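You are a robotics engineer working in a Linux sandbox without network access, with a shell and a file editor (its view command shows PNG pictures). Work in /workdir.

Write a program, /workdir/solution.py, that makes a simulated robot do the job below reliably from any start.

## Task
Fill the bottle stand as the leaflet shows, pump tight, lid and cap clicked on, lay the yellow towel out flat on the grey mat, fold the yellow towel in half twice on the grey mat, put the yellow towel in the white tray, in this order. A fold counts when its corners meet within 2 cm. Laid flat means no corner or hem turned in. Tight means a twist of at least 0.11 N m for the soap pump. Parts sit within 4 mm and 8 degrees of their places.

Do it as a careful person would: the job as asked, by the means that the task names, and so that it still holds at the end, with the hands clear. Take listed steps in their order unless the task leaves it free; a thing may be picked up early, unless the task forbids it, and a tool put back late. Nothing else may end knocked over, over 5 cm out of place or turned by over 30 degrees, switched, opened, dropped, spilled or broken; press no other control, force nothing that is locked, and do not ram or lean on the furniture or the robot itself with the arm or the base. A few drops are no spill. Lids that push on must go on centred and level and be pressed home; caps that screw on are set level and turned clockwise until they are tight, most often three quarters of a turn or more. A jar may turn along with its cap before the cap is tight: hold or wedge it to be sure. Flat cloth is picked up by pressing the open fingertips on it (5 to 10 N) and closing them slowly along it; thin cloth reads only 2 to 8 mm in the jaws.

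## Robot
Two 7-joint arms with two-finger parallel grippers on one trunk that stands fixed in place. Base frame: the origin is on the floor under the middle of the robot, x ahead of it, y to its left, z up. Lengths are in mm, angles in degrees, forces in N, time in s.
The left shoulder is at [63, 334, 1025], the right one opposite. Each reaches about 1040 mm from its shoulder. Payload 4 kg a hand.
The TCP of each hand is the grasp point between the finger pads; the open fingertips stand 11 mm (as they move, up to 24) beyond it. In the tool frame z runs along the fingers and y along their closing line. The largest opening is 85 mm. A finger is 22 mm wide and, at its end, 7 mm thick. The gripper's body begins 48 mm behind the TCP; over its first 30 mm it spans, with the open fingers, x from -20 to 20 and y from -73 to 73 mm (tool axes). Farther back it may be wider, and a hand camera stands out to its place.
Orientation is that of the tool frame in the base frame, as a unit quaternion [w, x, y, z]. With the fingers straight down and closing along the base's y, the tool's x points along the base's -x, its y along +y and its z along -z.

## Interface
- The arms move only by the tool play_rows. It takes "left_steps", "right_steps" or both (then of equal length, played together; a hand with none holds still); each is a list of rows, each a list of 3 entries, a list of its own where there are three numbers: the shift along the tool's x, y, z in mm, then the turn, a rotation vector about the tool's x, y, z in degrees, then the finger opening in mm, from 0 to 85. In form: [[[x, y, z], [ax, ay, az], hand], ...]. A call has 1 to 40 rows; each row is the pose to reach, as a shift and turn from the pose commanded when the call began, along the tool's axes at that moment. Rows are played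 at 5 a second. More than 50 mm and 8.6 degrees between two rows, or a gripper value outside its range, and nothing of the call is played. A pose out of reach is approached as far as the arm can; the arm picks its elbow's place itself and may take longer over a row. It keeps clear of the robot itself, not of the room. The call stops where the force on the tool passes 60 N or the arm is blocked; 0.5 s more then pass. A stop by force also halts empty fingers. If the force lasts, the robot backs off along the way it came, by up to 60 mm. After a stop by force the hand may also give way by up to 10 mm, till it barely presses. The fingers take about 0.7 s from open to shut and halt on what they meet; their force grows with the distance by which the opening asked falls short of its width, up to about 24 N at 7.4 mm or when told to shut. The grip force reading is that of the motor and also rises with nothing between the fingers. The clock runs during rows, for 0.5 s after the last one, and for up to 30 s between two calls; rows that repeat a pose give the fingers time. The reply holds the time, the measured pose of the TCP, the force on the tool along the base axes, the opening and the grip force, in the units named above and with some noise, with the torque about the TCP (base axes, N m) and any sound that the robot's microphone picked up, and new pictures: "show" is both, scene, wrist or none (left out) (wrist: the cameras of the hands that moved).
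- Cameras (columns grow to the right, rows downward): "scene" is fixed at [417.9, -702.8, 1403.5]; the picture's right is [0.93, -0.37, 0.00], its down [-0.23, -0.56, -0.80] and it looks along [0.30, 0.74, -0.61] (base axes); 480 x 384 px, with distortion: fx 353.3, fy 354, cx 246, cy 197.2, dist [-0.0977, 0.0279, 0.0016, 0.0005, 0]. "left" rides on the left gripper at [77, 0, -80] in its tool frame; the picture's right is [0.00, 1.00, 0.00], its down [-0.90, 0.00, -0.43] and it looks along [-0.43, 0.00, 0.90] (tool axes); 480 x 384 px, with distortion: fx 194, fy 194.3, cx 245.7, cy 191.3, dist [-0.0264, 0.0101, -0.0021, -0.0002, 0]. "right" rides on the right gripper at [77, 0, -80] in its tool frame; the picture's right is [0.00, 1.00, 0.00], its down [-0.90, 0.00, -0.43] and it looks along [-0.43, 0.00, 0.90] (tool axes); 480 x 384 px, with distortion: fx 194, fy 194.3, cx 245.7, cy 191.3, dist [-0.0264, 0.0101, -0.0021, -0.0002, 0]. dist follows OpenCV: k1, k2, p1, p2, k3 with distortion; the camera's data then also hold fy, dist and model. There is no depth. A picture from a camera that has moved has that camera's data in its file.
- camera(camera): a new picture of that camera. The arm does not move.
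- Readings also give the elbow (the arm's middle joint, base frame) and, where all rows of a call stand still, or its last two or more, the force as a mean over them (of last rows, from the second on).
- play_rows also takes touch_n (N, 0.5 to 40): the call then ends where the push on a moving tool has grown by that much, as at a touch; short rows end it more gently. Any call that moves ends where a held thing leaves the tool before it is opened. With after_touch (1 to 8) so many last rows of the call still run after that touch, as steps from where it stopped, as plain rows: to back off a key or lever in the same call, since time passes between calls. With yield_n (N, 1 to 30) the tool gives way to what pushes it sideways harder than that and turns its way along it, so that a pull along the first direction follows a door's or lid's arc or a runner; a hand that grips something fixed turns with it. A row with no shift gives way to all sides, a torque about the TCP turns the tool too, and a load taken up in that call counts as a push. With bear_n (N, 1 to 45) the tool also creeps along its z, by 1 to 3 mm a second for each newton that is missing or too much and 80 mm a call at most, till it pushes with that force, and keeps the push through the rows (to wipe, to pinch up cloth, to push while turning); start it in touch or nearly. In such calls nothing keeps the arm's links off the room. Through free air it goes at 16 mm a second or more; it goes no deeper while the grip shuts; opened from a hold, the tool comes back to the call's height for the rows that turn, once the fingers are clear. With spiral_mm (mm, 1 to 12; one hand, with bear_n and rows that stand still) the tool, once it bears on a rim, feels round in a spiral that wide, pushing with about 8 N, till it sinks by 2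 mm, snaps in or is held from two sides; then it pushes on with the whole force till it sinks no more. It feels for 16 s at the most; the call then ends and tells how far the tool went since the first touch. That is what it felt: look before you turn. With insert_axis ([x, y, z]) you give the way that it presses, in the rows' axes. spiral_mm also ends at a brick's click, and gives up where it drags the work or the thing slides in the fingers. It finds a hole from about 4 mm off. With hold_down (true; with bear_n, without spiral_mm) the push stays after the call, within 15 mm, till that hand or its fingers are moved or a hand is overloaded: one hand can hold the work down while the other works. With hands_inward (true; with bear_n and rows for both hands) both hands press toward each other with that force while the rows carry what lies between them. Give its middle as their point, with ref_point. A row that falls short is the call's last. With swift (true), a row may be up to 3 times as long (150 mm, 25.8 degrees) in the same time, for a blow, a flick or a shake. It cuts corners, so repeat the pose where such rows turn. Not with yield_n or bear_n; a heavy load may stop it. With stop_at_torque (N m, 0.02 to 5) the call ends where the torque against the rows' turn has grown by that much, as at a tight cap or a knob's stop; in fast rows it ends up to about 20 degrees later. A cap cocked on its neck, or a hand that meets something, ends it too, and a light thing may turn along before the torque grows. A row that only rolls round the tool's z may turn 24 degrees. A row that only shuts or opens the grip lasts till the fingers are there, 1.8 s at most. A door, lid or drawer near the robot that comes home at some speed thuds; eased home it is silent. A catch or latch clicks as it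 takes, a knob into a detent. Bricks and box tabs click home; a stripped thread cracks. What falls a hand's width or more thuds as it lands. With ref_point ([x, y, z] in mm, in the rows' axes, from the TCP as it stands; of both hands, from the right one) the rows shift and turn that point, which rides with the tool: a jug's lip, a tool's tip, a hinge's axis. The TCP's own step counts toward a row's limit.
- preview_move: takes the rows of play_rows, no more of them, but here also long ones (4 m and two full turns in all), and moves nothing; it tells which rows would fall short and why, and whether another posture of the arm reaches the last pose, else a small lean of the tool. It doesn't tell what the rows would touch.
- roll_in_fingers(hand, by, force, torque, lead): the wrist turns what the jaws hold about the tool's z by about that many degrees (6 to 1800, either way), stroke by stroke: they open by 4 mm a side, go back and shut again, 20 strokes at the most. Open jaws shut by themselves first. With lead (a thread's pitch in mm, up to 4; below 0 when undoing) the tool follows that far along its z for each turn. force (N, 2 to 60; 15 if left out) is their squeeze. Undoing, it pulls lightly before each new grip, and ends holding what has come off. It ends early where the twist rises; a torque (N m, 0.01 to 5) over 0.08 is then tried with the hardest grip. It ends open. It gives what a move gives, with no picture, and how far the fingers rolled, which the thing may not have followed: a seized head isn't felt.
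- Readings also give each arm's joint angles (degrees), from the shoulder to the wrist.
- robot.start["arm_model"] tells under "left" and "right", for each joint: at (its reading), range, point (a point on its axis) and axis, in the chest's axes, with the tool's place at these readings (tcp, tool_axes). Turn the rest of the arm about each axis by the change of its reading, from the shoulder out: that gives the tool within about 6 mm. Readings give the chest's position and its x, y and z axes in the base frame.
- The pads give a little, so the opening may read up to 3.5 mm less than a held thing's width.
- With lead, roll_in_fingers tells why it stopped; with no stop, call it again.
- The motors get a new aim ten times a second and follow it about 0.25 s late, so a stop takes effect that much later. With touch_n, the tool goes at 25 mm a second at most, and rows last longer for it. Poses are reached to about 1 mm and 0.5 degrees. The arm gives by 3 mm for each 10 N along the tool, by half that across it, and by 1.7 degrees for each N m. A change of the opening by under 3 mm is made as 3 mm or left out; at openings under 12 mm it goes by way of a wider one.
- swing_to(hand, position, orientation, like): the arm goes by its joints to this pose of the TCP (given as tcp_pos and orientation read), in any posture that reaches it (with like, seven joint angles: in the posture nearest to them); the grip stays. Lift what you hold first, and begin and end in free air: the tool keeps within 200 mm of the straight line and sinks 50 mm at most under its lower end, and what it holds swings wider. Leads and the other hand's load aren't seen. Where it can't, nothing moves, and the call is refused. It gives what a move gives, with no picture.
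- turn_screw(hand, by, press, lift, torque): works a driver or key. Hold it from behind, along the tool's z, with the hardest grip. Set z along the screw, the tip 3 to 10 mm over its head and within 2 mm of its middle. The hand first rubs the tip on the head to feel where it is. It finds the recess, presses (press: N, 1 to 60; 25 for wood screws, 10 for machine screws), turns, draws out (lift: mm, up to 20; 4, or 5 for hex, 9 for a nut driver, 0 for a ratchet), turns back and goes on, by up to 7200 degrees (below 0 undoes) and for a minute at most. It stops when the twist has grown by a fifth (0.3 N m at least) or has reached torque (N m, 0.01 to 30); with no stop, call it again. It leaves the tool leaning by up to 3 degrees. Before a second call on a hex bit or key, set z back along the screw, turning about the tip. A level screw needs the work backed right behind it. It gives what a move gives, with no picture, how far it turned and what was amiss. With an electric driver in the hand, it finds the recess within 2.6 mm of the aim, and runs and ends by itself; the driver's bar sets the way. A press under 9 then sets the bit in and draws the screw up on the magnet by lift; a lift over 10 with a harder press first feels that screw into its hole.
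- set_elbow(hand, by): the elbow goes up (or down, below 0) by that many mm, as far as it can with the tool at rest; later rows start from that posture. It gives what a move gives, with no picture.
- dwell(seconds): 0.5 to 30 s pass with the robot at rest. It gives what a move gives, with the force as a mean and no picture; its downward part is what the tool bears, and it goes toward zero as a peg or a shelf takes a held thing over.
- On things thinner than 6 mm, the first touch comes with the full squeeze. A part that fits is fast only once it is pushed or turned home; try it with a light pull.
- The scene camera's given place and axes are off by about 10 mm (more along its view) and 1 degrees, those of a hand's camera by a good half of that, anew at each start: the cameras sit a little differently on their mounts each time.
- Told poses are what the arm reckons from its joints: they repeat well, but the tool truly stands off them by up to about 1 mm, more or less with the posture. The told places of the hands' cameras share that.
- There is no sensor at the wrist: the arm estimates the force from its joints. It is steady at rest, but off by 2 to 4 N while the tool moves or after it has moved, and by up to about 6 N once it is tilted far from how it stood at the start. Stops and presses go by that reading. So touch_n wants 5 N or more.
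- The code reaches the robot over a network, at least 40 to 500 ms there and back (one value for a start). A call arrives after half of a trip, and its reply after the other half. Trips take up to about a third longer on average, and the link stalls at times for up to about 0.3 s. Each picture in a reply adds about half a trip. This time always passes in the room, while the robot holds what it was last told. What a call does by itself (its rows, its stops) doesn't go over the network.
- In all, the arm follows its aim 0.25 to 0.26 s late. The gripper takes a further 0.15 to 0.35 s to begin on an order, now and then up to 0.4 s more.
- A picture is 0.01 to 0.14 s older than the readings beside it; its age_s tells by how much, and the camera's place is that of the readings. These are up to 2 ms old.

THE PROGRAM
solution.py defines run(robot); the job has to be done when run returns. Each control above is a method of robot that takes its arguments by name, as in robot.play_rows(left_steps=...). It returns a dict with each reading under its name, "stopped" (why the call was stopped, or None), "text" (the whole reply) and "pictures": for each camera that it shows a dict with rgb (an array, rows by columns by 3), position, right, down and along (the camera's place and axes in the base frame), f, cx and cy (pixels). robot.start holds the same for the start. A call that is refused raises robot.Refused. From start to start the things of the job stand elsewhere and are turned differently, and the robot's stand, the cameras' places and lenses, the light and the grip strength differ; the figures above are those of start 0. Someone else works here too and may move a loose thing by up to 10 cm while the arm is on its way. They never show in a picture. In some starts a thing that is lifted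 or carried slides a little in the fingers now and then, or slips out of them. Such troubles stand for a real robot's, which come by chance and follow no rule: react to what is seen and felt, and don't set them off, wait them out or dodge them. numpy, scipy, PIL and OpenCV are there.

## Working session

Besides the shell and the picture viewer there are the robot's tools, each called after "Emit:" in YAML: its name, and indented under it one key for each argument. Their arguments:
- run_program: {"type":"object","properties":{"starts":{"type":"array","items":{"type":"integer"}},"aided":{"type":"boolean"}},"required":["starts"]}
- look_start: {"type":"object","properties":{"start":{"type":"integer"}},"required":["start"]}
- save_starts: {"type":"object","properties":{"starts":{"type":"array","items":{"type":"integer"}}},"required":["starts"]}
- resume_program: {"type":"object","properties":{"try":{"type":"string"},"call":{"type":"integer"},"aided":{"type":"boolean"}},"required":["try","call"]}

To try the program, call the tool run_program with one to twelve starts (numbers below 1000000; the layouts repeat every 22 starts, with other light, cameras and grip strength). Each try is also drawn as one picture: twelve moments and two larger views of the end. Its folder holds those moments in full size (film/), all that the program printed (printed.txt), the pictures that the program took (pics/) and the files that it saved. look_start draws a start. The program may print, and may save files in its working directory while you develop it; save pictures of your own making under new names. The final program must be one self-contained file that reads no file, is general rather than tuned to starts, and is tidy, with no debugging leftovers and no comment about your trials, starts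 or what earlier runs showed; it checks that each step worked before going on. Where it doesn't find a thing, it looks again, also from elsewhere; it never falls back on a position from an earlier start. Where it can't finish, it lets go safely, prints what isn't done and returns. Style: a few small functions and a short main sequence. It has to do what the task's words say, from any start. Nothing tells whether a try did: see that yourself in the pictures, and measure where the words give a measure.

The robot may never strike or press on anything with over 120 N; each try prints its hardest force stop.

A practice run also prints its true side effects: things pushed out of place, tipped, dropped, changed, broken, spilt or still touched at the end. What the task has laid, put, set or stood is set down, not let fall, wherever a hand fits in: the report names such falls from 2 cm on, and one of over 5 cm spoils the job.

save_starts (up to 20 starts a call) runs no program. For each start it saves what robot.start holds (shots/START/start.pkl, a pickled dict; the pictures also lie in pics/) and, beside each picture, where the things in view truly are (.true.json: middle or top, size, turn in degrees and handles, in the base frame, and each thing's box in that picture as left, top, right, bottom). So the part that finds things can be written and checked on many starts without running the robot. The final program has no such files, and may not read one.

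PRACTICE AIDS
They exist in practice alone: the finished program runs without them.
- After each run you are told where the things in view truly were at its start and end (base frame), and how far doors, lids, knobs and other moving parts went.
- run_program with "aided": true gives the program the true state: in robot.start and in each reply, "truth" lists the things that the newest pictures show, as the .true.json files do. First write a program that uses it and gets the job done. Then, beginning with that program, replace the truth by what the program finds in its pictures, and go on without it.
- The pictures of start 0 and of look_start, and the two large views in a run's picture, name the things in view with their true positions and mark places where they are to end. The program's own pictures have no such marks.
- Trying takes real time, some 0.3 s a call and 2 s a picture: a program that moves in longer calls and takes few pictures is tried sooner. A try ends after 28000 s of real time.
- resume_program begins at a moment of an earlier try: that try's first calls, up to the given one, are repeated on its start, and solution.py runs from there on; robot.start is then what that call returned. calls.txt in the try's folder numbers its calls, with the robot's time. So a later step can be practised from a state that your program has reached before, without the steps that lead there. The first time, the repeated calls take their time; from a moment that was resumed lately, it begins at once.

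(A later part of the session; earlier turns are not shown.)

```bash
cd /workdir; ls; ls dev tools; ls runs | tail -8; wc -l dev/m_*.py dev/x8.py
```

```text
__pycache__
dev
pics
runs
shots
solution.py
start0
tools
viz
dev:
base0.py
devlog.py
lib.py
m_geometry.py
m_motion.py
m_stand.py
m_things.py
m_view.py
old2_motion.py
old2_view.py
old_motion.py
x1.py
x2.py
x3.py
x4.py
x5.py
x6.py
x7.py
x8.py
x9.py
xc.py

tools:
build.sh
crops.py
l2.sh
lg.sh
mont.py
ov.py
sum.sh
vm.py
017_start13
017_start4
018_start2
018_start21
018_start4
018_start5
018_start6
018_start9
  162 dev/m_geometry.py
  218 dev/m_motion.py
  431 dev/m_stand.py
  115 dev/m_things.py
  188 dev/m_view.py
   30 dev/x8.py
 1144 total
```

```bash
cd /workdir; cat dev/m_geometry.py dev/m_motion.py
```

```text
from collections import namedtuple
from contextlib import suppress
from functools import lru_cache
from itertools import product

import cv2
import numpy as np
from scipy import ndimage
from scipy.optimize import least_squares
from scipy.spatial import ConvexHull
from scipy.spatial.transform import Rotation

UP = np.array([0.0, 0.0, 1.0])


class Trouble(Exception):
    """A step did not work."""


class OutOfReach(Trouble):
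    """An arm fell short of a pose."""


# ---------------------------------------------------------------- geometry

def norm(v):
    return np.linalg.norm(v, axis=-1)


def unit(v):
    v = np.asarray(v, float)
    return v / np.maximum(norm(v), 1e-9)[..., None]


def cross(a, b):
    return np.array([a[1] * b[2] - a[2] * b[1], a[2] * b[0] - a[0] * b[2], a[0] * b[1] - a[1] * b[0]])


def wrap(angle, period=360.0):
    return (angle + period / 2) % period - period / 2


def angle_between(a, b):
    return np.degrees(np.arctan2(norm(cross(a, b)), a @ b))


def heading(v):
    return np.degrees(np.arctan2(v[1], v[0]))


def toward(azimuth):
    return np.array([np.cos(np.radians(azimuth)), np.sin(np.radians(azimuth)), 0.0])


def at_height(p, z):
    return np.array([p[0], p[1], z], float)


def level(v):
    """The direction of a vector seen from above."""
    return unit(at_height(v, 0))


def turn(vector):
    """Rotation matrix of a rotation vector in degrees."""
    return cv2.Rodrigues(np.radians(np.asarray(vector, float)))[0]


def turn_of(R):
    return np.degrees(Rotation.from_matrix(R).as_rotvec())


def swing_between(a, b):
    """The smallest rotation that takes one direction to another."""
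    return turn(unit(cross(a, b)) * angle_between(a, b))


def lean(azimuth, tilt):
    """The rotation that swings fingers from straight down toward the azimuth."""
    return turn(-tilt * toward(azimuth + 90))


def aim(azimuth, tilt=0.0):
    """Tool axes: camera side toward the azimuth, fingers leaning that way from straight down."""
    return lean(azimuth, tilt) @ turn(azimuth * UP) @ np.diag([1.0, -1.0, -1.0])


def blend(first, second, share):
    return first @ turn(turn_of(first.T @ second) * share)


def chain(corners, count):
    """Points spread along each leg of a broken line."""
    corners = np.asarray(corners, float)
    return np.concatenate([np.linspace(a, b, count) for a, b in zip(corners[:-1], corners[1:])])


def block(xs, ys, zs):
    """The corners of a box."""
    return np.array(list(product(xs, ys, zs)), float)


def drum(*rings, step=15):
    """Points on rings about the z axis, each given as radius and height."""
    return np.array([radius * toward(a) + z * UP for radius, z in rings for a in range(0, 360, step)])


class Solid:
    """A convex body and the test for its colour."""

    def __init__(self, points, colour=None):
        self.points, self.colour = points, colour
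        faces = np.unique(ConvexHull(points).equations.round(3), axis=0)
        self.normals, self.offsets = faces[:, :3], faces[:, 3]

    def gap(self, points):
        return (points @ self.normals.T + self.offsets).max(-1)

    def meets(self, eye, points, margin):
        """Which of the lines from the eye to the points pass through it."""
        rate = (points - eye) @ self.normals.T
        share = (margin - self.normals @ eye - self.offsets) / np.where(abs(rate) > 1e-9, rate, 1e-9)
        return np.where(rate < 0, share, 0).max(-1) < np.where(rate >= 0, share, 1).min(-1, initial=1)


class Body:
    """Solids with a place and axes. Things stand along their z and face their x."""

    def __init__(self, solids, p=None, R=np.eye(3)):
        self.solids, self.p, self.R = solids, p, R

    def at(self, x, y, z=0.0):
        return self.place(np.stack(np.broadcast_arrays(x, y, z), -1))

    def place(self, points):
        return self.p + points @ self.R.T

    def local(self, points):
        return (points - self.p) @ self.R

    def moved(self, p, R):
        return Body(self.solids, p, R)

    def points(self):
        return self.place(np.concatenate([solid.points for solid in self.solids]))

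    def gap(self, points):
        return min(solid.gap(self.local(points)).min() for solid in self.solids)

    def hides(self, eye, points, margin=2.0):
        return np.any([solid.meets(self.local(eye), self.local(points), margin) for solid in self.solids], 0)

    def grid(self, reach, pitch):
        """Points of a square map: rows run along x, columns along y."""
        ticks = np.arange(-reach, reach + pitch / 2, pitch)
        return self.at(ticks[:, None], ticks[None, :])


def frame(origin, azimuth):
    """Level axes at a point."""
    return Body([], np.array(origin, float), turn(azimuth * UP))


# ---------------------------------------------------------------- arms

UPPER_ARM, FOREARM, WRIST = 420.8, 314.4, 309.5


def tip_length(opening):
    """How far the fingertips stand beyond the TCP."""
    return np.sqrt(57.15 ** 2 - (opening / 2 - 5.5) ** 2) - 32.6


@lru_cache(None)
def finger_shape(opening):
    """Points on the outside of one finger and of its knuckle, in tool axes."""
    y, tip, shut = opening / 2, tip_length(opening), 1 - opening / 85
    finger = chain([(11, y, tip - 40), (11, y, tip), (11, y + 7, tip), (11, y + 13, tip - 40)], 5)
    knuckle = chain([(19, 0, -48), (19, 12, -48), (19, y + 2, tip - 44), (11, y + 13, tip - 37), (14, y + 33, tip - 48),
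                     (14, 73 - 8 * shut, 24 * shut - 87), (20, 38, -95)], 4)
    return [np.concatenate([part * (x, 1, 1) for x in (-1, 0, 1)]) for part in (finger, knuckle)]


@lru_cache(None)
def hand_shape(opening):
    """Points on the outside of the gripper and its camera, in tool axes."""
    parts = [part * (1, side, 1) for part in finger_shape(opening) for side in (-1, 1)]
    for spans in (((-55, -30), (-18, 18), (-115, -78)), ((60, 97), (-20, 20), (-115, -80)), ((35, 80), (-45, 45), (-160, -130))):
        parts.append(block(*(np.linspace(*span, 4) for span in spans)))
    return np.concatenate([*parts, drum((38, -78), (42, -120), (46, -170), (46, -220), step=30)])


@lru_cache(None)
def finger_solids(opening):
    return [Solid(part * (1, side, 1)) for part in finger_shape(opening) for side in (-1, 1)]


def hand_points(p, R, opening):
    return p + hand_shape(round(opening)) @ R.T


def insist(stop):
    """Makes trouble of a move that stopped."""
    if stop:
        raise (OutOfReach if stop == "out of reach" else Trouble)(f"a move stopped: {stop}")


class Hand:
    """One arm: where its tool is, what it reads and what it can reach."""

    def __init__(self, rig, name):
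        self.rig, self.name = rig, name
        start = rig.reply
        model = start["arm_model"][name]
        self.shoulder = start["chest position"] + np.array(model["point"][1]) @ start["chest axes"]
        self.base_sign = np.sign(model["axis"][0][2])
        self.roll_sign = np.sign(np.dot(model["axis"][6], model["tool_axes"][2]))
        self.opening = min(85.0, self.read("width"))
        self.p, self.R = self.pose()
        picture = start["pictures"][name]
        self.camera = (picture["position"] - self.p) @ self.R
        self.camera_axes = self.R.T @ np.array([picture[axis] for axis in ("right", "down", "along")]).T
        self.mount, self.gain = np.zeros(6), np.ones(3)
        outward = 15 * np.sign(self.shoulder[1])
        self.rest = self.shoulder + 400 * toward(outward) + 10 * UP, aim(outward, 10)

    def read(self, what):
        return np.array(self.rig.reply[f"{self.name}_{what}"], float)[()]

    def pose(self):
        return self.read("tcp_pos"), Rotation.from_quat(np.roll(self.read("orientation"), -1)).as_matrix()

    def bearing(self, point):
        return heading(point - self.shoulder)

    def posture(self, p, R):
        """Stretch, wrist bend, roll of the last joint, roll of forearm plus tool, and the elbow at its highest."""
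        wrist = p - WRIST * R[:, 2]
        stretch = norm(wrist - self.shoulder)
        line = (wrist - self.shoulder) / stretch
        along = min(UPPER_ARM, (stretch ** 2 + UPPER_ARM ** 2 - FOREARM ** 2) / (2 * stretch))
        side = unit([-line[1], line[0], 0])
        elbow = self.shoulder + along * line + np.sqrt(UPPER_ARM ** 2 - along ** 2) * unit(UP - line[2] * line)
        fore = unit(wrist - elbow)
        hinge = cross(fore, R[:, 2])
        hinge = hinge * np.sign(hinge @ side) + 0.15 * side
        carried = swing_between(fore, R[:, 2]) @ side
        last, whole = (np.degrees(np.arctan2(-v @ R[:, 0], -v @ R[:, 1])) for v in (hinge, carried))
        return stretch, angle_between(fore, R[:, 2]), last, whole, elbow

    def ease(self, p, R, least_bend=0.0):
        """Room to the nearest limit of the arm: 1 is comfortable, under 0 out of reach."""
        stretch, bend, last, whole, _ = self.posture(p, R)
        return min((731 - stretch) / 40, (stretch - 300) / 40, (114 - bend) / 15, 1 + (bend - least_bend) / 20,
                   (170 - max(abs(last), abs(whole))) / 30, 1.0)

    def twisted(self):
        joints = self.read("joint angles")
        return joints[5] < 5 or abs(joints[4]) > 110

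    def within_reach(self, p, R):
        """The axes, leant away from the shoulder as far as a stretched arm needs."""
        for tilt in range(0, 60, 2):
            leant = lean(self.bearing(p), tilt) @ R
            if norm(p - WRIST * leant[:, 2] - self.shoulder) < 724:
                break
        return leant

    def spine(self, p, R):
        """Points along the middle of arm, gripper and camera."""
        elbow = self.posture(p, R)[4]
        return np.r_[chain([self.shoulder, elbow, p - WRIST * R[:, 2], p - 40 * R[:, 2]], 8), [p + R @ (60, 0, -110)]]

    def line(self, start, end):
        """The straight way between two poses, rolling the way round that the last joint allows, and its turn."""
        (p0, R0), (p1, R1) = start[:2], end[:2]
        tip = turn_of(swing_between(R0[:, 2], R1[:, 2]))
        roll = turn_of((turn(tip) @ R0).T @ R1)[2]

        def at(share):
            return p0 + (p1 - p0) * share, turn(tip * share) @ R0 @ turn(roll * share * UP)

        if abs(roll) + norm(tip) > 20:
            rolls = [self.posture(*at(share))[3] for share in np.linspace(0, 1, 9)]
            roll -= 360 * np.round(np.unwrap(rolls, period=360)[-1] / 360)
        return at, np.hypot(roll, norm(tip))


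class Rig:
    """The robot, with its newest readings and moves in the base frame."""

    def __init__(self, robot):
        self.robot, self.reply = robot, robot.start
        self.hands = self.left, self.right = Hand(self, "left"), Hand(self, "right")

    def other(self, hand):
        return self.right if hand is self.left else self.left

    def call(self, hand, control, **arguments):
        """Uses a control that moves one arm by itself."""
        self.reply = getattr(self.robot, control)(hand=hand.name, **arguments)
        hand.p, hand.R = hand.pose()

    def play(self, tracks, **options):
        """Plays {hand: [(place, axes, opening), ...]}; tells why it stopped, or None."""
        for first in range(0, len(next(iter(tracks.values()))), 40):
            rows = {h.name + "_steps": [[((p - h.p) @ h.R).tolist(), turn_of(h.R.T @ R).tolist(), float(g)]
                                        for p, R, g in track[first:first + 40]] for h, track in tracks.items()}
            self.reply = self.robot.play_rows(**rows, **options)
            stop = self.reply["stopped"] or ("out of reach" if "short by" in self.reply["text"] else None)
            for hand, track in tracks.items():
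                hand.p, hand.R, hand.opening = *hand.pose(), track[first:first + 40][-1][2]
            if stop:
                return stop
        return None

    def tracks(self, ways, step, swing):
        """Rows through {hand: [(place, axes, opening), ...]}; None keeps a value."""
        tracks = {hand: [(hand.p, hand.R, hand.opening)] for hand in ways}
        for goals in zip(*ways.values()):
            legs, count = {}, 1
            for hand, goal in zip(ways, goals):
                last = tracks[hand][-1]
                goal = [old if new is None else new for new, old in zip(goal, last)]
                at, turned = hand.line(last, goal)
                legs[hand] = at, goal[2]
                count = max(count, int(np.ceil(max(norm(goal[0] - last[0]) / step, turned / swing))))
            for hand, (at, opening) in legs.items():
                tracks[hand] += [(*at(k / count), opening) for k in range(1, count + 1)]
        return {hand: track[1:] for hand, track in tracks.items()}

    def follow(self, ways, step=40.0, swing=7.0, **options):
        """Moves through way points; any stop is trouble."""
        insist(self.play(self.tracks(ways, step, swing), **options))

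    def go(self, hand, p=None, R=None, opening=None, **options):
        self.follow({hand: [(p, R, opening)]}, **options)

    def travel(self, goals, height, swift=True):
        """Takes {hand: (place, axes, opening)} there through free air at a safe height, and lets the arms settle."""
        ways = {}
        for hand, (p, R, opening) in goals.items():
            rise, over = at_height(hand.p, max(hand.p[2], height)), at_height(p, max(p[2], height))
            ways[hand] = [(rise, hand.R, None), (over, R, opening), (p, R, None), (p, R, None)]
        tracks = {hand: [(p, hand.within_reach(p, R), g) for p, R, g in track[:-2]] + track[-2:]
                  for hand, track in self.tracks(ways, *((75.0, 15.0) if swift else (30.0, 6.0))).items()}
        insist(self.play(tracks, swift=swift))

    def fly(self, hand, p, R, opening, height):
        """Takes an empty hand to a pose through free air; by its joints where the straight way would twist the arm."""
        at = hand.line((at_height(hand.p, max(hand.p[2], height)), hand.R), (at_height(p, max(p[2], height)), R))[0]
        if not hand.twisted() and all(hand.ease(q, hand.within_reach(q, axes), 30) > 0 for q, axes in map(at, np.linspace(0.1, 0.9, 9))):
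            with suppress(OutOfReach):
                return self.travel({hand: (p, R, opening)}, height)
        rise, over = (at_height(q, max(q[2], height + 60)) for q in (hand.p, p))
        with suppress(OutOfReach):
            self.go(hand, rise, hand.within_reach(rise, hand.R), opening)
        self.swing(hand, over, hand.within_reach(over, R))
        self.travel({hand: (p, R, opening)}, p[2])

    def feel(self, hand, p, force=6.0):
        """Goes toward a place till the tool touches something; tells how far short it stopped."""
        stop = self.play(self.tracks({hand: [(p, None, None)]}, 5.0, 7.0), touch_n=force)
        if stop and "as much as was asked" not in stop:
            insist(stop)
        return norm(hand.p - p)

    def press(self, hand, force, rows=4, **options):
        """Bears straight down; tells the reply's text."""
        self.play({hand: [(hand.p, hand.R, hand.opening)] * rows}, bear_n=force, insert_axis=(-UP @ hand.R).tolist(), **options)
        return self.reply["text"]

    def swing(self, hand, p, R):
        """Goes to a pose by the joints, ending with the elbow up."""
        _, bend, last, _, elbow = hand.posture(p, R)
        upper, wrist = elbow - hand.shoulder, p - WRIST * R[:, 2]
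        like = [hand.base_sign * heading(upper), angle_between(upper, UP), 0, angle_between(upper, wrist - elbow),
                0, bend, hand.roll_sign * last]
        self.call(hand, "swing_to", position=np.asarray(p, float).tolist(), like=np.array(like).tolist(),
                  orientation=np.roll(Rotation.from_matrix(R).as_quat(), 1).tolist())
```

```bash
cd /workdir; cat dev/m_view.py dev/m_things.py
```

```text
# ---------------------------------------------------------------- pictures

def colour(hues=(0, 360), chromas=(0, 9), greens=(0, 999)):
    """A test for pixels, by hue and chroma of red and blue against green, and by the green itself."""
    def test(rgb):
        red, green, blue = np.moveaxis(rgb + 4.0, -1, 0)
        x, y = np.log(red / green), np.log(blue / green)
        chroma = np.hypot(x, y)
        return (((np.degrees(np.arctan2(y, x)) - hues[0]) % 360 <= hues[1] - hues[0])
                & (chroma >= chromas[0]) & (chroma < chromas[1]) & (green > greens[0]) & (green < greens[1]))
    return test


TEAL = colour((155, 205), (0.19, 0.6), (40, 999))
GREY = colour(chromas=(0, 0.2), greens=(0, 150))
PINK = colour((-15, 40), (0.2, 9), (45, 999))
GREEN = colour((205, 265), (0.2, 9), (45, 999))
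BLUE = colour((115, 160), (0.22, 9), (30, 999))
WOOD = colour((285, 320), (0.3, 9), (45, 999))
WHITE = colour(chromas=(0, 0.17), greens=(115, 999))
PAPER = colour(chromas=(0, 0.2), greens=(88, 999))
STEEL = colour(chromas=(0, 0.2), greens=(60, 999))
DARK = colour(greens=(0, 64))
MAT_GREY = np.array([88.0, 90.0, 95.0])


class View:
    """A picture, with the place and lens of its camera and the fingers that stand in it."""

    def __init__(self, picture, hand=None):
        self.rgb = (picture["rgb"] * (hand.gain if hand else 1.0)).astype(np.float32)
        self.told = np.array(picture["position"], float), np.array([picture[k] for k in ("right", "down", "along")], float).T
        self.focus = np.array([picture["f"], picture["fy"]])
        self.centre = np.array([picture["cx"], picture["cy"]])
        self.dist = np.array(picture["dist"], float)
        self.fingers = hand and Body(finger_solids(int(np.clip(hand.read("width"), 0, 85))), *hand.pose())
        self.mounted(hand.mount if hand else np.zeros(6))

    def mounted(self, mount):
        """Corrects the camera's place by a shift and a turn in its own axes."""
        position, axes = self.told
        self.position, self.axes = position + axes @ mount[:3], axes @ turn(mount[3:])
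        return self

    def project(self, points):
        local = (points - self.position) @ self.axes
        x, y = np.moveaxis(np.clip(local[..., :2] / np.maximum(local[..., 2:], 1.0), -1.6, 1.6), -1, 0)
        k1, k2, p1, p2, k3 = self.dist
        r2 = x * x + y * y
        radial = 1 + r2 * (k1 + r2 * (k2 + r2 * k3))
        return self.centre + self.focus * np.stack([x * radial + 2 * p1 * x * y + p2 * (r2 + 2 * x * x),
                                                    y * radial + 2 * p2 * x * y + p1 * (r2 + 2 * y * y)], -1)

    def inside(self, pixels):
        return ((pixels > 1) & (pixels < np.array(self.rgb.shape[1::-1]) - 2)).all(-1)

    def shows(self, points, others=()):
        """Which points lie in the picture, hidden neither by the fingers nor by other bodies."""
        shown = self.inside(self.project(points))
        for body in filter(None, [self.fingers, *others]):
            shown &= ~body.hides(self.position, points)
        return shown

    def read(self, pixels):
        return np.stack([ndimage.map_coordinates(self.rgb[..., c], [pixels[..., 1], pixels[..., 0]], order=1, mode="nearest")
                         for c in range(3)], -1)

    def colours(self, points):
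        return self.read(self.project(points))

    @lru_cache(64)
    def mask(self, test):
        """The picture as 1 where it has a colour, 0 where it has not, and NaN on the fingers and at its border."""
        mask = test(self.rgb).astype(np.float32)
        for solid in self.fingers.solids if self.fingers else []:
            hull = cv2.convexHull(self.project(self.fingers.place(solid.points)).astype(np.int32))
            cv2.fillConvexPoly(mask, hull, float("nan"))
        return mask

    def votes(self, grid, test):
        """The mask on a map of points."""
        coarse = self.project(grid[::4, ::4]).astype(np.float32)
        rows, columns = np.indices(grid.shape[:2], np.float32) / 4
        pixels = cv2.remap(coarse, columns, rows, cv2.INTER_LINEAR, borderMode=cv2.BORDER_REPLICATE)
        return cv2.remap(self.mask(test), pixels, None, cv2.INTER_NEAREST, borderValue=float("nan"))


def agreed(views, grid, test):
    """The share of the views that see a colour at each point of a map."""
    votes = np.array([view.votes(grid, test) for view in views])
    return (votes > 0).sum(0, np.float32) / np.maximum(np.isfinite(votes).sum(0, np.float32), min(2, len(views)))


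def outline(body, solid, view, others):
    """Points of a solid, in its own axes, that the view should see on the body's outline, and their tangents."""
    pixels = view.project(body.place(solid.points))
    ring = cv2.convexHull(pixels.astype(np.float32), returnPoints=False)[:, 0]
    ring = np.r_[ring, ring[0]]
    run = np.r_[0, np.cumsum(norm(np.diff(pixels[ring], axis=0)))]
    ticks = np.linspace(0, run[-1], int(np.clip(run[-1] / 2.5, 8, 120)), endpoint=False) + 1
    points, ahead = (np.stack([np.interp(ticks + shift, run, c) for c in solid.points[ring].T], -1) for shift in (0, 0.3))
    eye = body.local(view.position)
    keep = view.shows(body.place(points), others)
    for other in body.solids:
        if other is not solid:
            keep &= ~other.meets(eye, 2 * points - eye if other.colour is solid.colour else points, 0.7)
    return points[keep], unit(ahead - points)[keep]


def find_edges(view, points, tangents, reach, test):
    """Near each point of an outline, the pixel where the inner colour ends, the outward direction, and whether it does."""
    pixels = view.project(points)
    along = unit(view.project(points + 0.1 * tangents) - pixels)
    outward = np.stack([along[:, 1], -along[:, 0]], -1)
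    offsets = np.arange(-reach - 2.5, reach + 2.75, 0.5)
    profile = sum(view.read(pixels[:, None] + offsets[:, None] * outward[:, None] + shift * along[:, None])
                  for shift in (-1, 0, 1)) / 3
    like = test(profile)
    steps = norm(profile[:, 6:-2] - profile[:, 2:-6])
    ends = like[:, 1:-7] & ~like[:, 8:]
    peaks = ends[:, 1:-1] & (steps[:, 1:-1] >= np.maximum(steps[:, :-2], steps[:, 2:]))
    best = (peaks * steps[:, 1:-1] / (1 + (offsets[5:-5] / reach) ** 2)).argmax(1)
    before, peak, after = (steps[np.arange(len(best)), best + k] for k in range(3))
    offset = offsets[best + 5] + 0.25 * (after - before) / np.maximum(2 * peak - before - after, 1e-6)
    return pixels + offset[:, None] * outward, outward, peaks.any(1)


def fit(body, views, spread, others=(), reaches=(6, 3, 2)):
    """Moves a body till its outline lies on edges; tells how much of it does, and the error of the camera's mount.

    The spread tells how far it may be off: shift and turn in the base frame, then, if wanted, those of the mount.
    """
    spread, values = np.array(spread, float), np.zeros(len(spread))
    p, R = body.p, body.R

    def pose(values):
        body.p, body.R = p + values[:3], turn(values[3:6]) @ R
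        for view in views if len(values) > 6 else []:
            view.mounted(values[6:])

    def gaps(values):
        pose(values)
        return np.concatenate([[]] + [((view.project(body.place(points[good])) - pixels[good]) * outward[good]).sum(1)
                                      for view, points, pixels, outward, good in edges])

    for reach in reaches:
        edges = []
        for view, solid in product(views, body.solids):
            points, tangents = outline(body, solid, view, others)
            if len(points):
                edges.append((view, points, *find_edges(view, body.place(points), tangents @ body.R.T, reach, solid.colour)))
        values = least_squares(lambda v: np.r_[gaps(v), v / spread], values, loss="cauchy", f_scale=max(0.5, reach / 4),
                               x_scale=spread, max_nfev=8).x
    return (abs(gaps(values)) < 1).sum() / max(20, sum(len(points) for _, points, *_ in edges)), values[6:]


def photograph(hand):
    return View(hand.rig.robot.camera(camera=hand.name)["pictures"][hand.name], hand)


def sight(hand, target, eye, floor):
    """A pose above the floor that has the camera at the eye, or as near to it as the arm allows, and the target in view."""
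    bearing, best = hand.bearing(eye), (75, None)
    for pull in range(0, 300, 30):
        place = eye + pull * toward(bearing) * np.sign(450 - norm((eye - hand.shoulder)[:2]))
        for azimuth, tilt in product(bearing + np.arange(-135, 136, 15), range(-10, 55, 6)):
            R = aim(azimuth, tilt)
            p = place - R @ hand.camera
            p[2] += max(0, floor - hand_points(p, R, 85)[:, 2].min())
            right, down, ahead = unit(target - p - R @ hand.camera) @ R @ hand.camera_axes
            cost = (pull / 5 + np.degrees(np.hypot(0.6 * np.arctan2(right, ahead), np.arctan2(down, ahead) + 0.35))
                    + 0.1 * abs(wrap(azimuth - heading(target - eye))) + 0.1 * (p[2] + R[2] @ hand.camera - eye[2]))
            if cost < best[0] and down < 0.1 and hand.ease(p, R, 38) > 0.25:
                best = cost, (p, R)
        if best[0] < pull / 5 + 6:
            break
    if best[1] is None:
        raise Trouble("no pose to look from")
    return best[1]


def look(hand, target, azimuth, aside, above, floor):
    """A view of the target that looks toward the azimuth from that far aside and above."""
    p, R = sight(hand, target, target - aside * toward(azimuth) + above * UP, floor)
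    hand.rig.fly(hand, p, R, 85, floor + 20)
    return photograph(hand)


# ---------------------------------------------------------------- finding things

TABLE_GUESS, MAT_SIZE, MAT_THICKNESS = 740.0, 380.0, 4.0
HEADROOM = 155.0


class Thing(Body):
    """A body with a name. Grips are heights on its axis, each with the depth in the fingers and the width there."""

    def __init__(self, name, solids, grips=(), label=None, sides=None):
        super().__init__([Solid(*solid) for solid in solids])
        self.name, self.grips, self.label, self.sides = name, grips, label, sides

    def upright(self):
        return self.R[2, 2] > 0.99

    def rests(self, floor, lying=False):
        """The ways in which it may rest on a floor, as axes and height."""
        turns = range(0, 360, 10) if lying else range(0, 360 // self.sides, 6) if self.sides else [0]
        rolls = ([-105, 105] if self.sides == 1 else [0]) if lying else [0]
        ways = [turn(azimuth * UP) @ turn([0, 90 * lying, 0]) @ turn(roll * UP) for azimuth, roll in product(turns, rolls)]
        return [(R, floor - self.moved(np.zeros(3), R).points()[:, 2].min()) for R in ways]


def correlate(image, kernel):
    """Slides a centred kernel, of which only a part may be filled, over a map."""
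    middle = len(kernel) // 2
    rows, columns = (slice(min(middle, used.min()), max(middle, used.max()) + 1) for used in np.nonzero(kernel))
    return cv2.filter2D(image.astype(np.float32), -1, kernel[rows, columns].astype(np.float32),
                        anchor=(middle - columns.start, middle - rows.start), borderType=cv2.BORDER_CONSTANT)


def spot(thing, views, grid, rests, others, count=4):
    """The likeliest poses of a thing, judged by its colours on a map at the heights of its solids."""
    pitch = norm(grid[1, 0] - grid[0, 0])
    reach = pitch * np.ceil((norm(thing.moved(np.zeros(3), rests[0][0]).points()[:, :2]).max() + 4 * pitch) / pitch)
    window = frame(np.zeros(3), heading(grid[1, 0] - grid[0, 0])).grid(reach, pitch)
    maps, scores = {}, []
    for R, z in rests:
        body, score = thing.moved(z * UP, R), 0.0
        for solid in thing.solids:
            height = round(body.place(solid.points.mean(0))[2] / 3) * 3
            if (height, solid.colour) not in maps:
                maps[height, solid.colour] = agreed(views, grid * (1, 1, 0) + height * UP, solid.colour)
            local = body.local(window + height * UP)
            gap = solid.gap(local)
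            inside = gap < max(0.0, gap.min() + pitch / 2)
            around = (gap < 4 * pitch) & (np.min([other.gap(local) for other in thing.solids], 0) > 2 * pitch)
            kernel = inside / inside.sum() - 0.7 * around / max(1, around.sum())
            score = score + correlate(maps[height, solid.colour], kernel) / len(thing.solids)
        scores.append(score)
    best, which, poses = np.max(scores, 0), np.argmax(scores, 0), []
    while len(poses) < count and best.max() > 0.15:
        cell = np.unravel_index(best.argmax(), best.shape)
        R, z = rests[which[cell]]
        middle = thing.moved(at_height(grid[cell], z), R).place(thing.solids[0].points.mean(0))
        if all(other.gap(middle) > 0 for other in others):
            poses.append((at_height(grid[cell], z), R))
        best[norm(grid - grid[cell]) < 20] = 0
    return poses


def find(thing, views, grid, rests, others, spread, reaches=(8, 3, 2)):
    """Puts a thing's model where the views show it best; tells how much of its outline they show."""
    best = 0.0, None, thing.R
    for thing.p, thing.R in spot(thing, views, grid, rests, others):
        seen = fit(thing, views, spread, others, reaches)[0]
        if seen > best[0]:
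            best = seen, thing.p, thing.R
        if best[0] > 0.6:
            break
    _, thing.p, thing.R = best
    return best[0]


def face_away(body, period):
    """Of the turns of a model that look alike, takes the one whose x points away from the robot."""
    body.R = turn((heading(body.p) + wrap(heading(body.R[:, 0]) - heading(body.p), period)) * UP)


def find_mat(rig):
    """The grey mat, roughly."""
    half = MAT_SIZE / 2
    mat = Thing("grey mat", [(block((-half, half), (-half, half), (-MAT_THICKNESS, 0)), GREY)], sides=4)
    views = [View(picture, getattr(rig, name, None)) for name, picture in rig.robot.start["pictures"].items()]
    for hand, side in product(rig.hands, (0, 50, -50)):
        grid = frame((600, 0, 0), 0).grid(1000, 8.0)
        if find(mat, views, grid, mat.rests(TABLE_GUESS), [], [20, 20, 0.01, 0.01, 0.01, 5], (14, 8)) > 0.1:
            face_away(mat, 90)
            return mat
        views.append(look(hand, at_height(hand.shoulder + 620 * toward(side), TABLE_GUESS), side, 150, 420, TABLE_GUESS + 250))
    raise Trouble("the grey mat is not to be seen")


def calibrate(hand, mat):
    """Finds how a hand's camera sits and tints, and where the mat lies, from the mat's edges and a touch on it."""
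    rig, floor, bearing = hand.rig, mat.p[2] + HEADROOM, hand.bearing(mat.p)
    corner = min((mat.at(a, b) for a, b in product((-140, 140), repeat=2)), key=lambda p: norm(p - hand.shoulder))
    views = [look(hand, target, bearing + azimuth, aside, above, floor) for target, azimuth, aside, above in (
        (mat.p, 0, 110, 380), (mat.p, 45, 140, 340), (mat.p, -45, 140, 340), (corner, -100, 20, 270), (corner, 100, 20, 270))]
    hand.gain = hand.gain * MAT_GREY / np.median([view.colours(mat.grid(120, 30)) for view in views], (0, 1, 2))
    mount = [6, 6, 6, 0.6, 0.6, 0.6]
    seen, hand.mount = fit(mat, views, [20, 20, 10, 0.01, 0.01, 3, *mount], reaches=(20, 8, 3, 2))
    if seen < 0.45:
        raise Trouble("the mat's edges are not to be seen")
    spot_on_mat = (corner + mat.p) / 2 + tip_length(0) * UP
    rig.fly(hand, spot_on_mat + 16 * UP, aim(hand.bearing(corner)), 0, floor)
    rig.feel(hand, spot_on_mat - 16 * UP)
    log('TOUCH', hand.pose()[0][2] - tip_length(0), hand.read('ft_force'), mat.p)
    mat.p = at_height(mat.p, hand.pose()[0][2] - tip_length(0))
    rig.go(hand, spot_on_mat + 40 * UP)
    hand.mount = fit(mat, views, [5, 5, 0.01, 0.01, 0.01, 1, *mount], reaches=(8, 3, 2))[1]
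    return views
```

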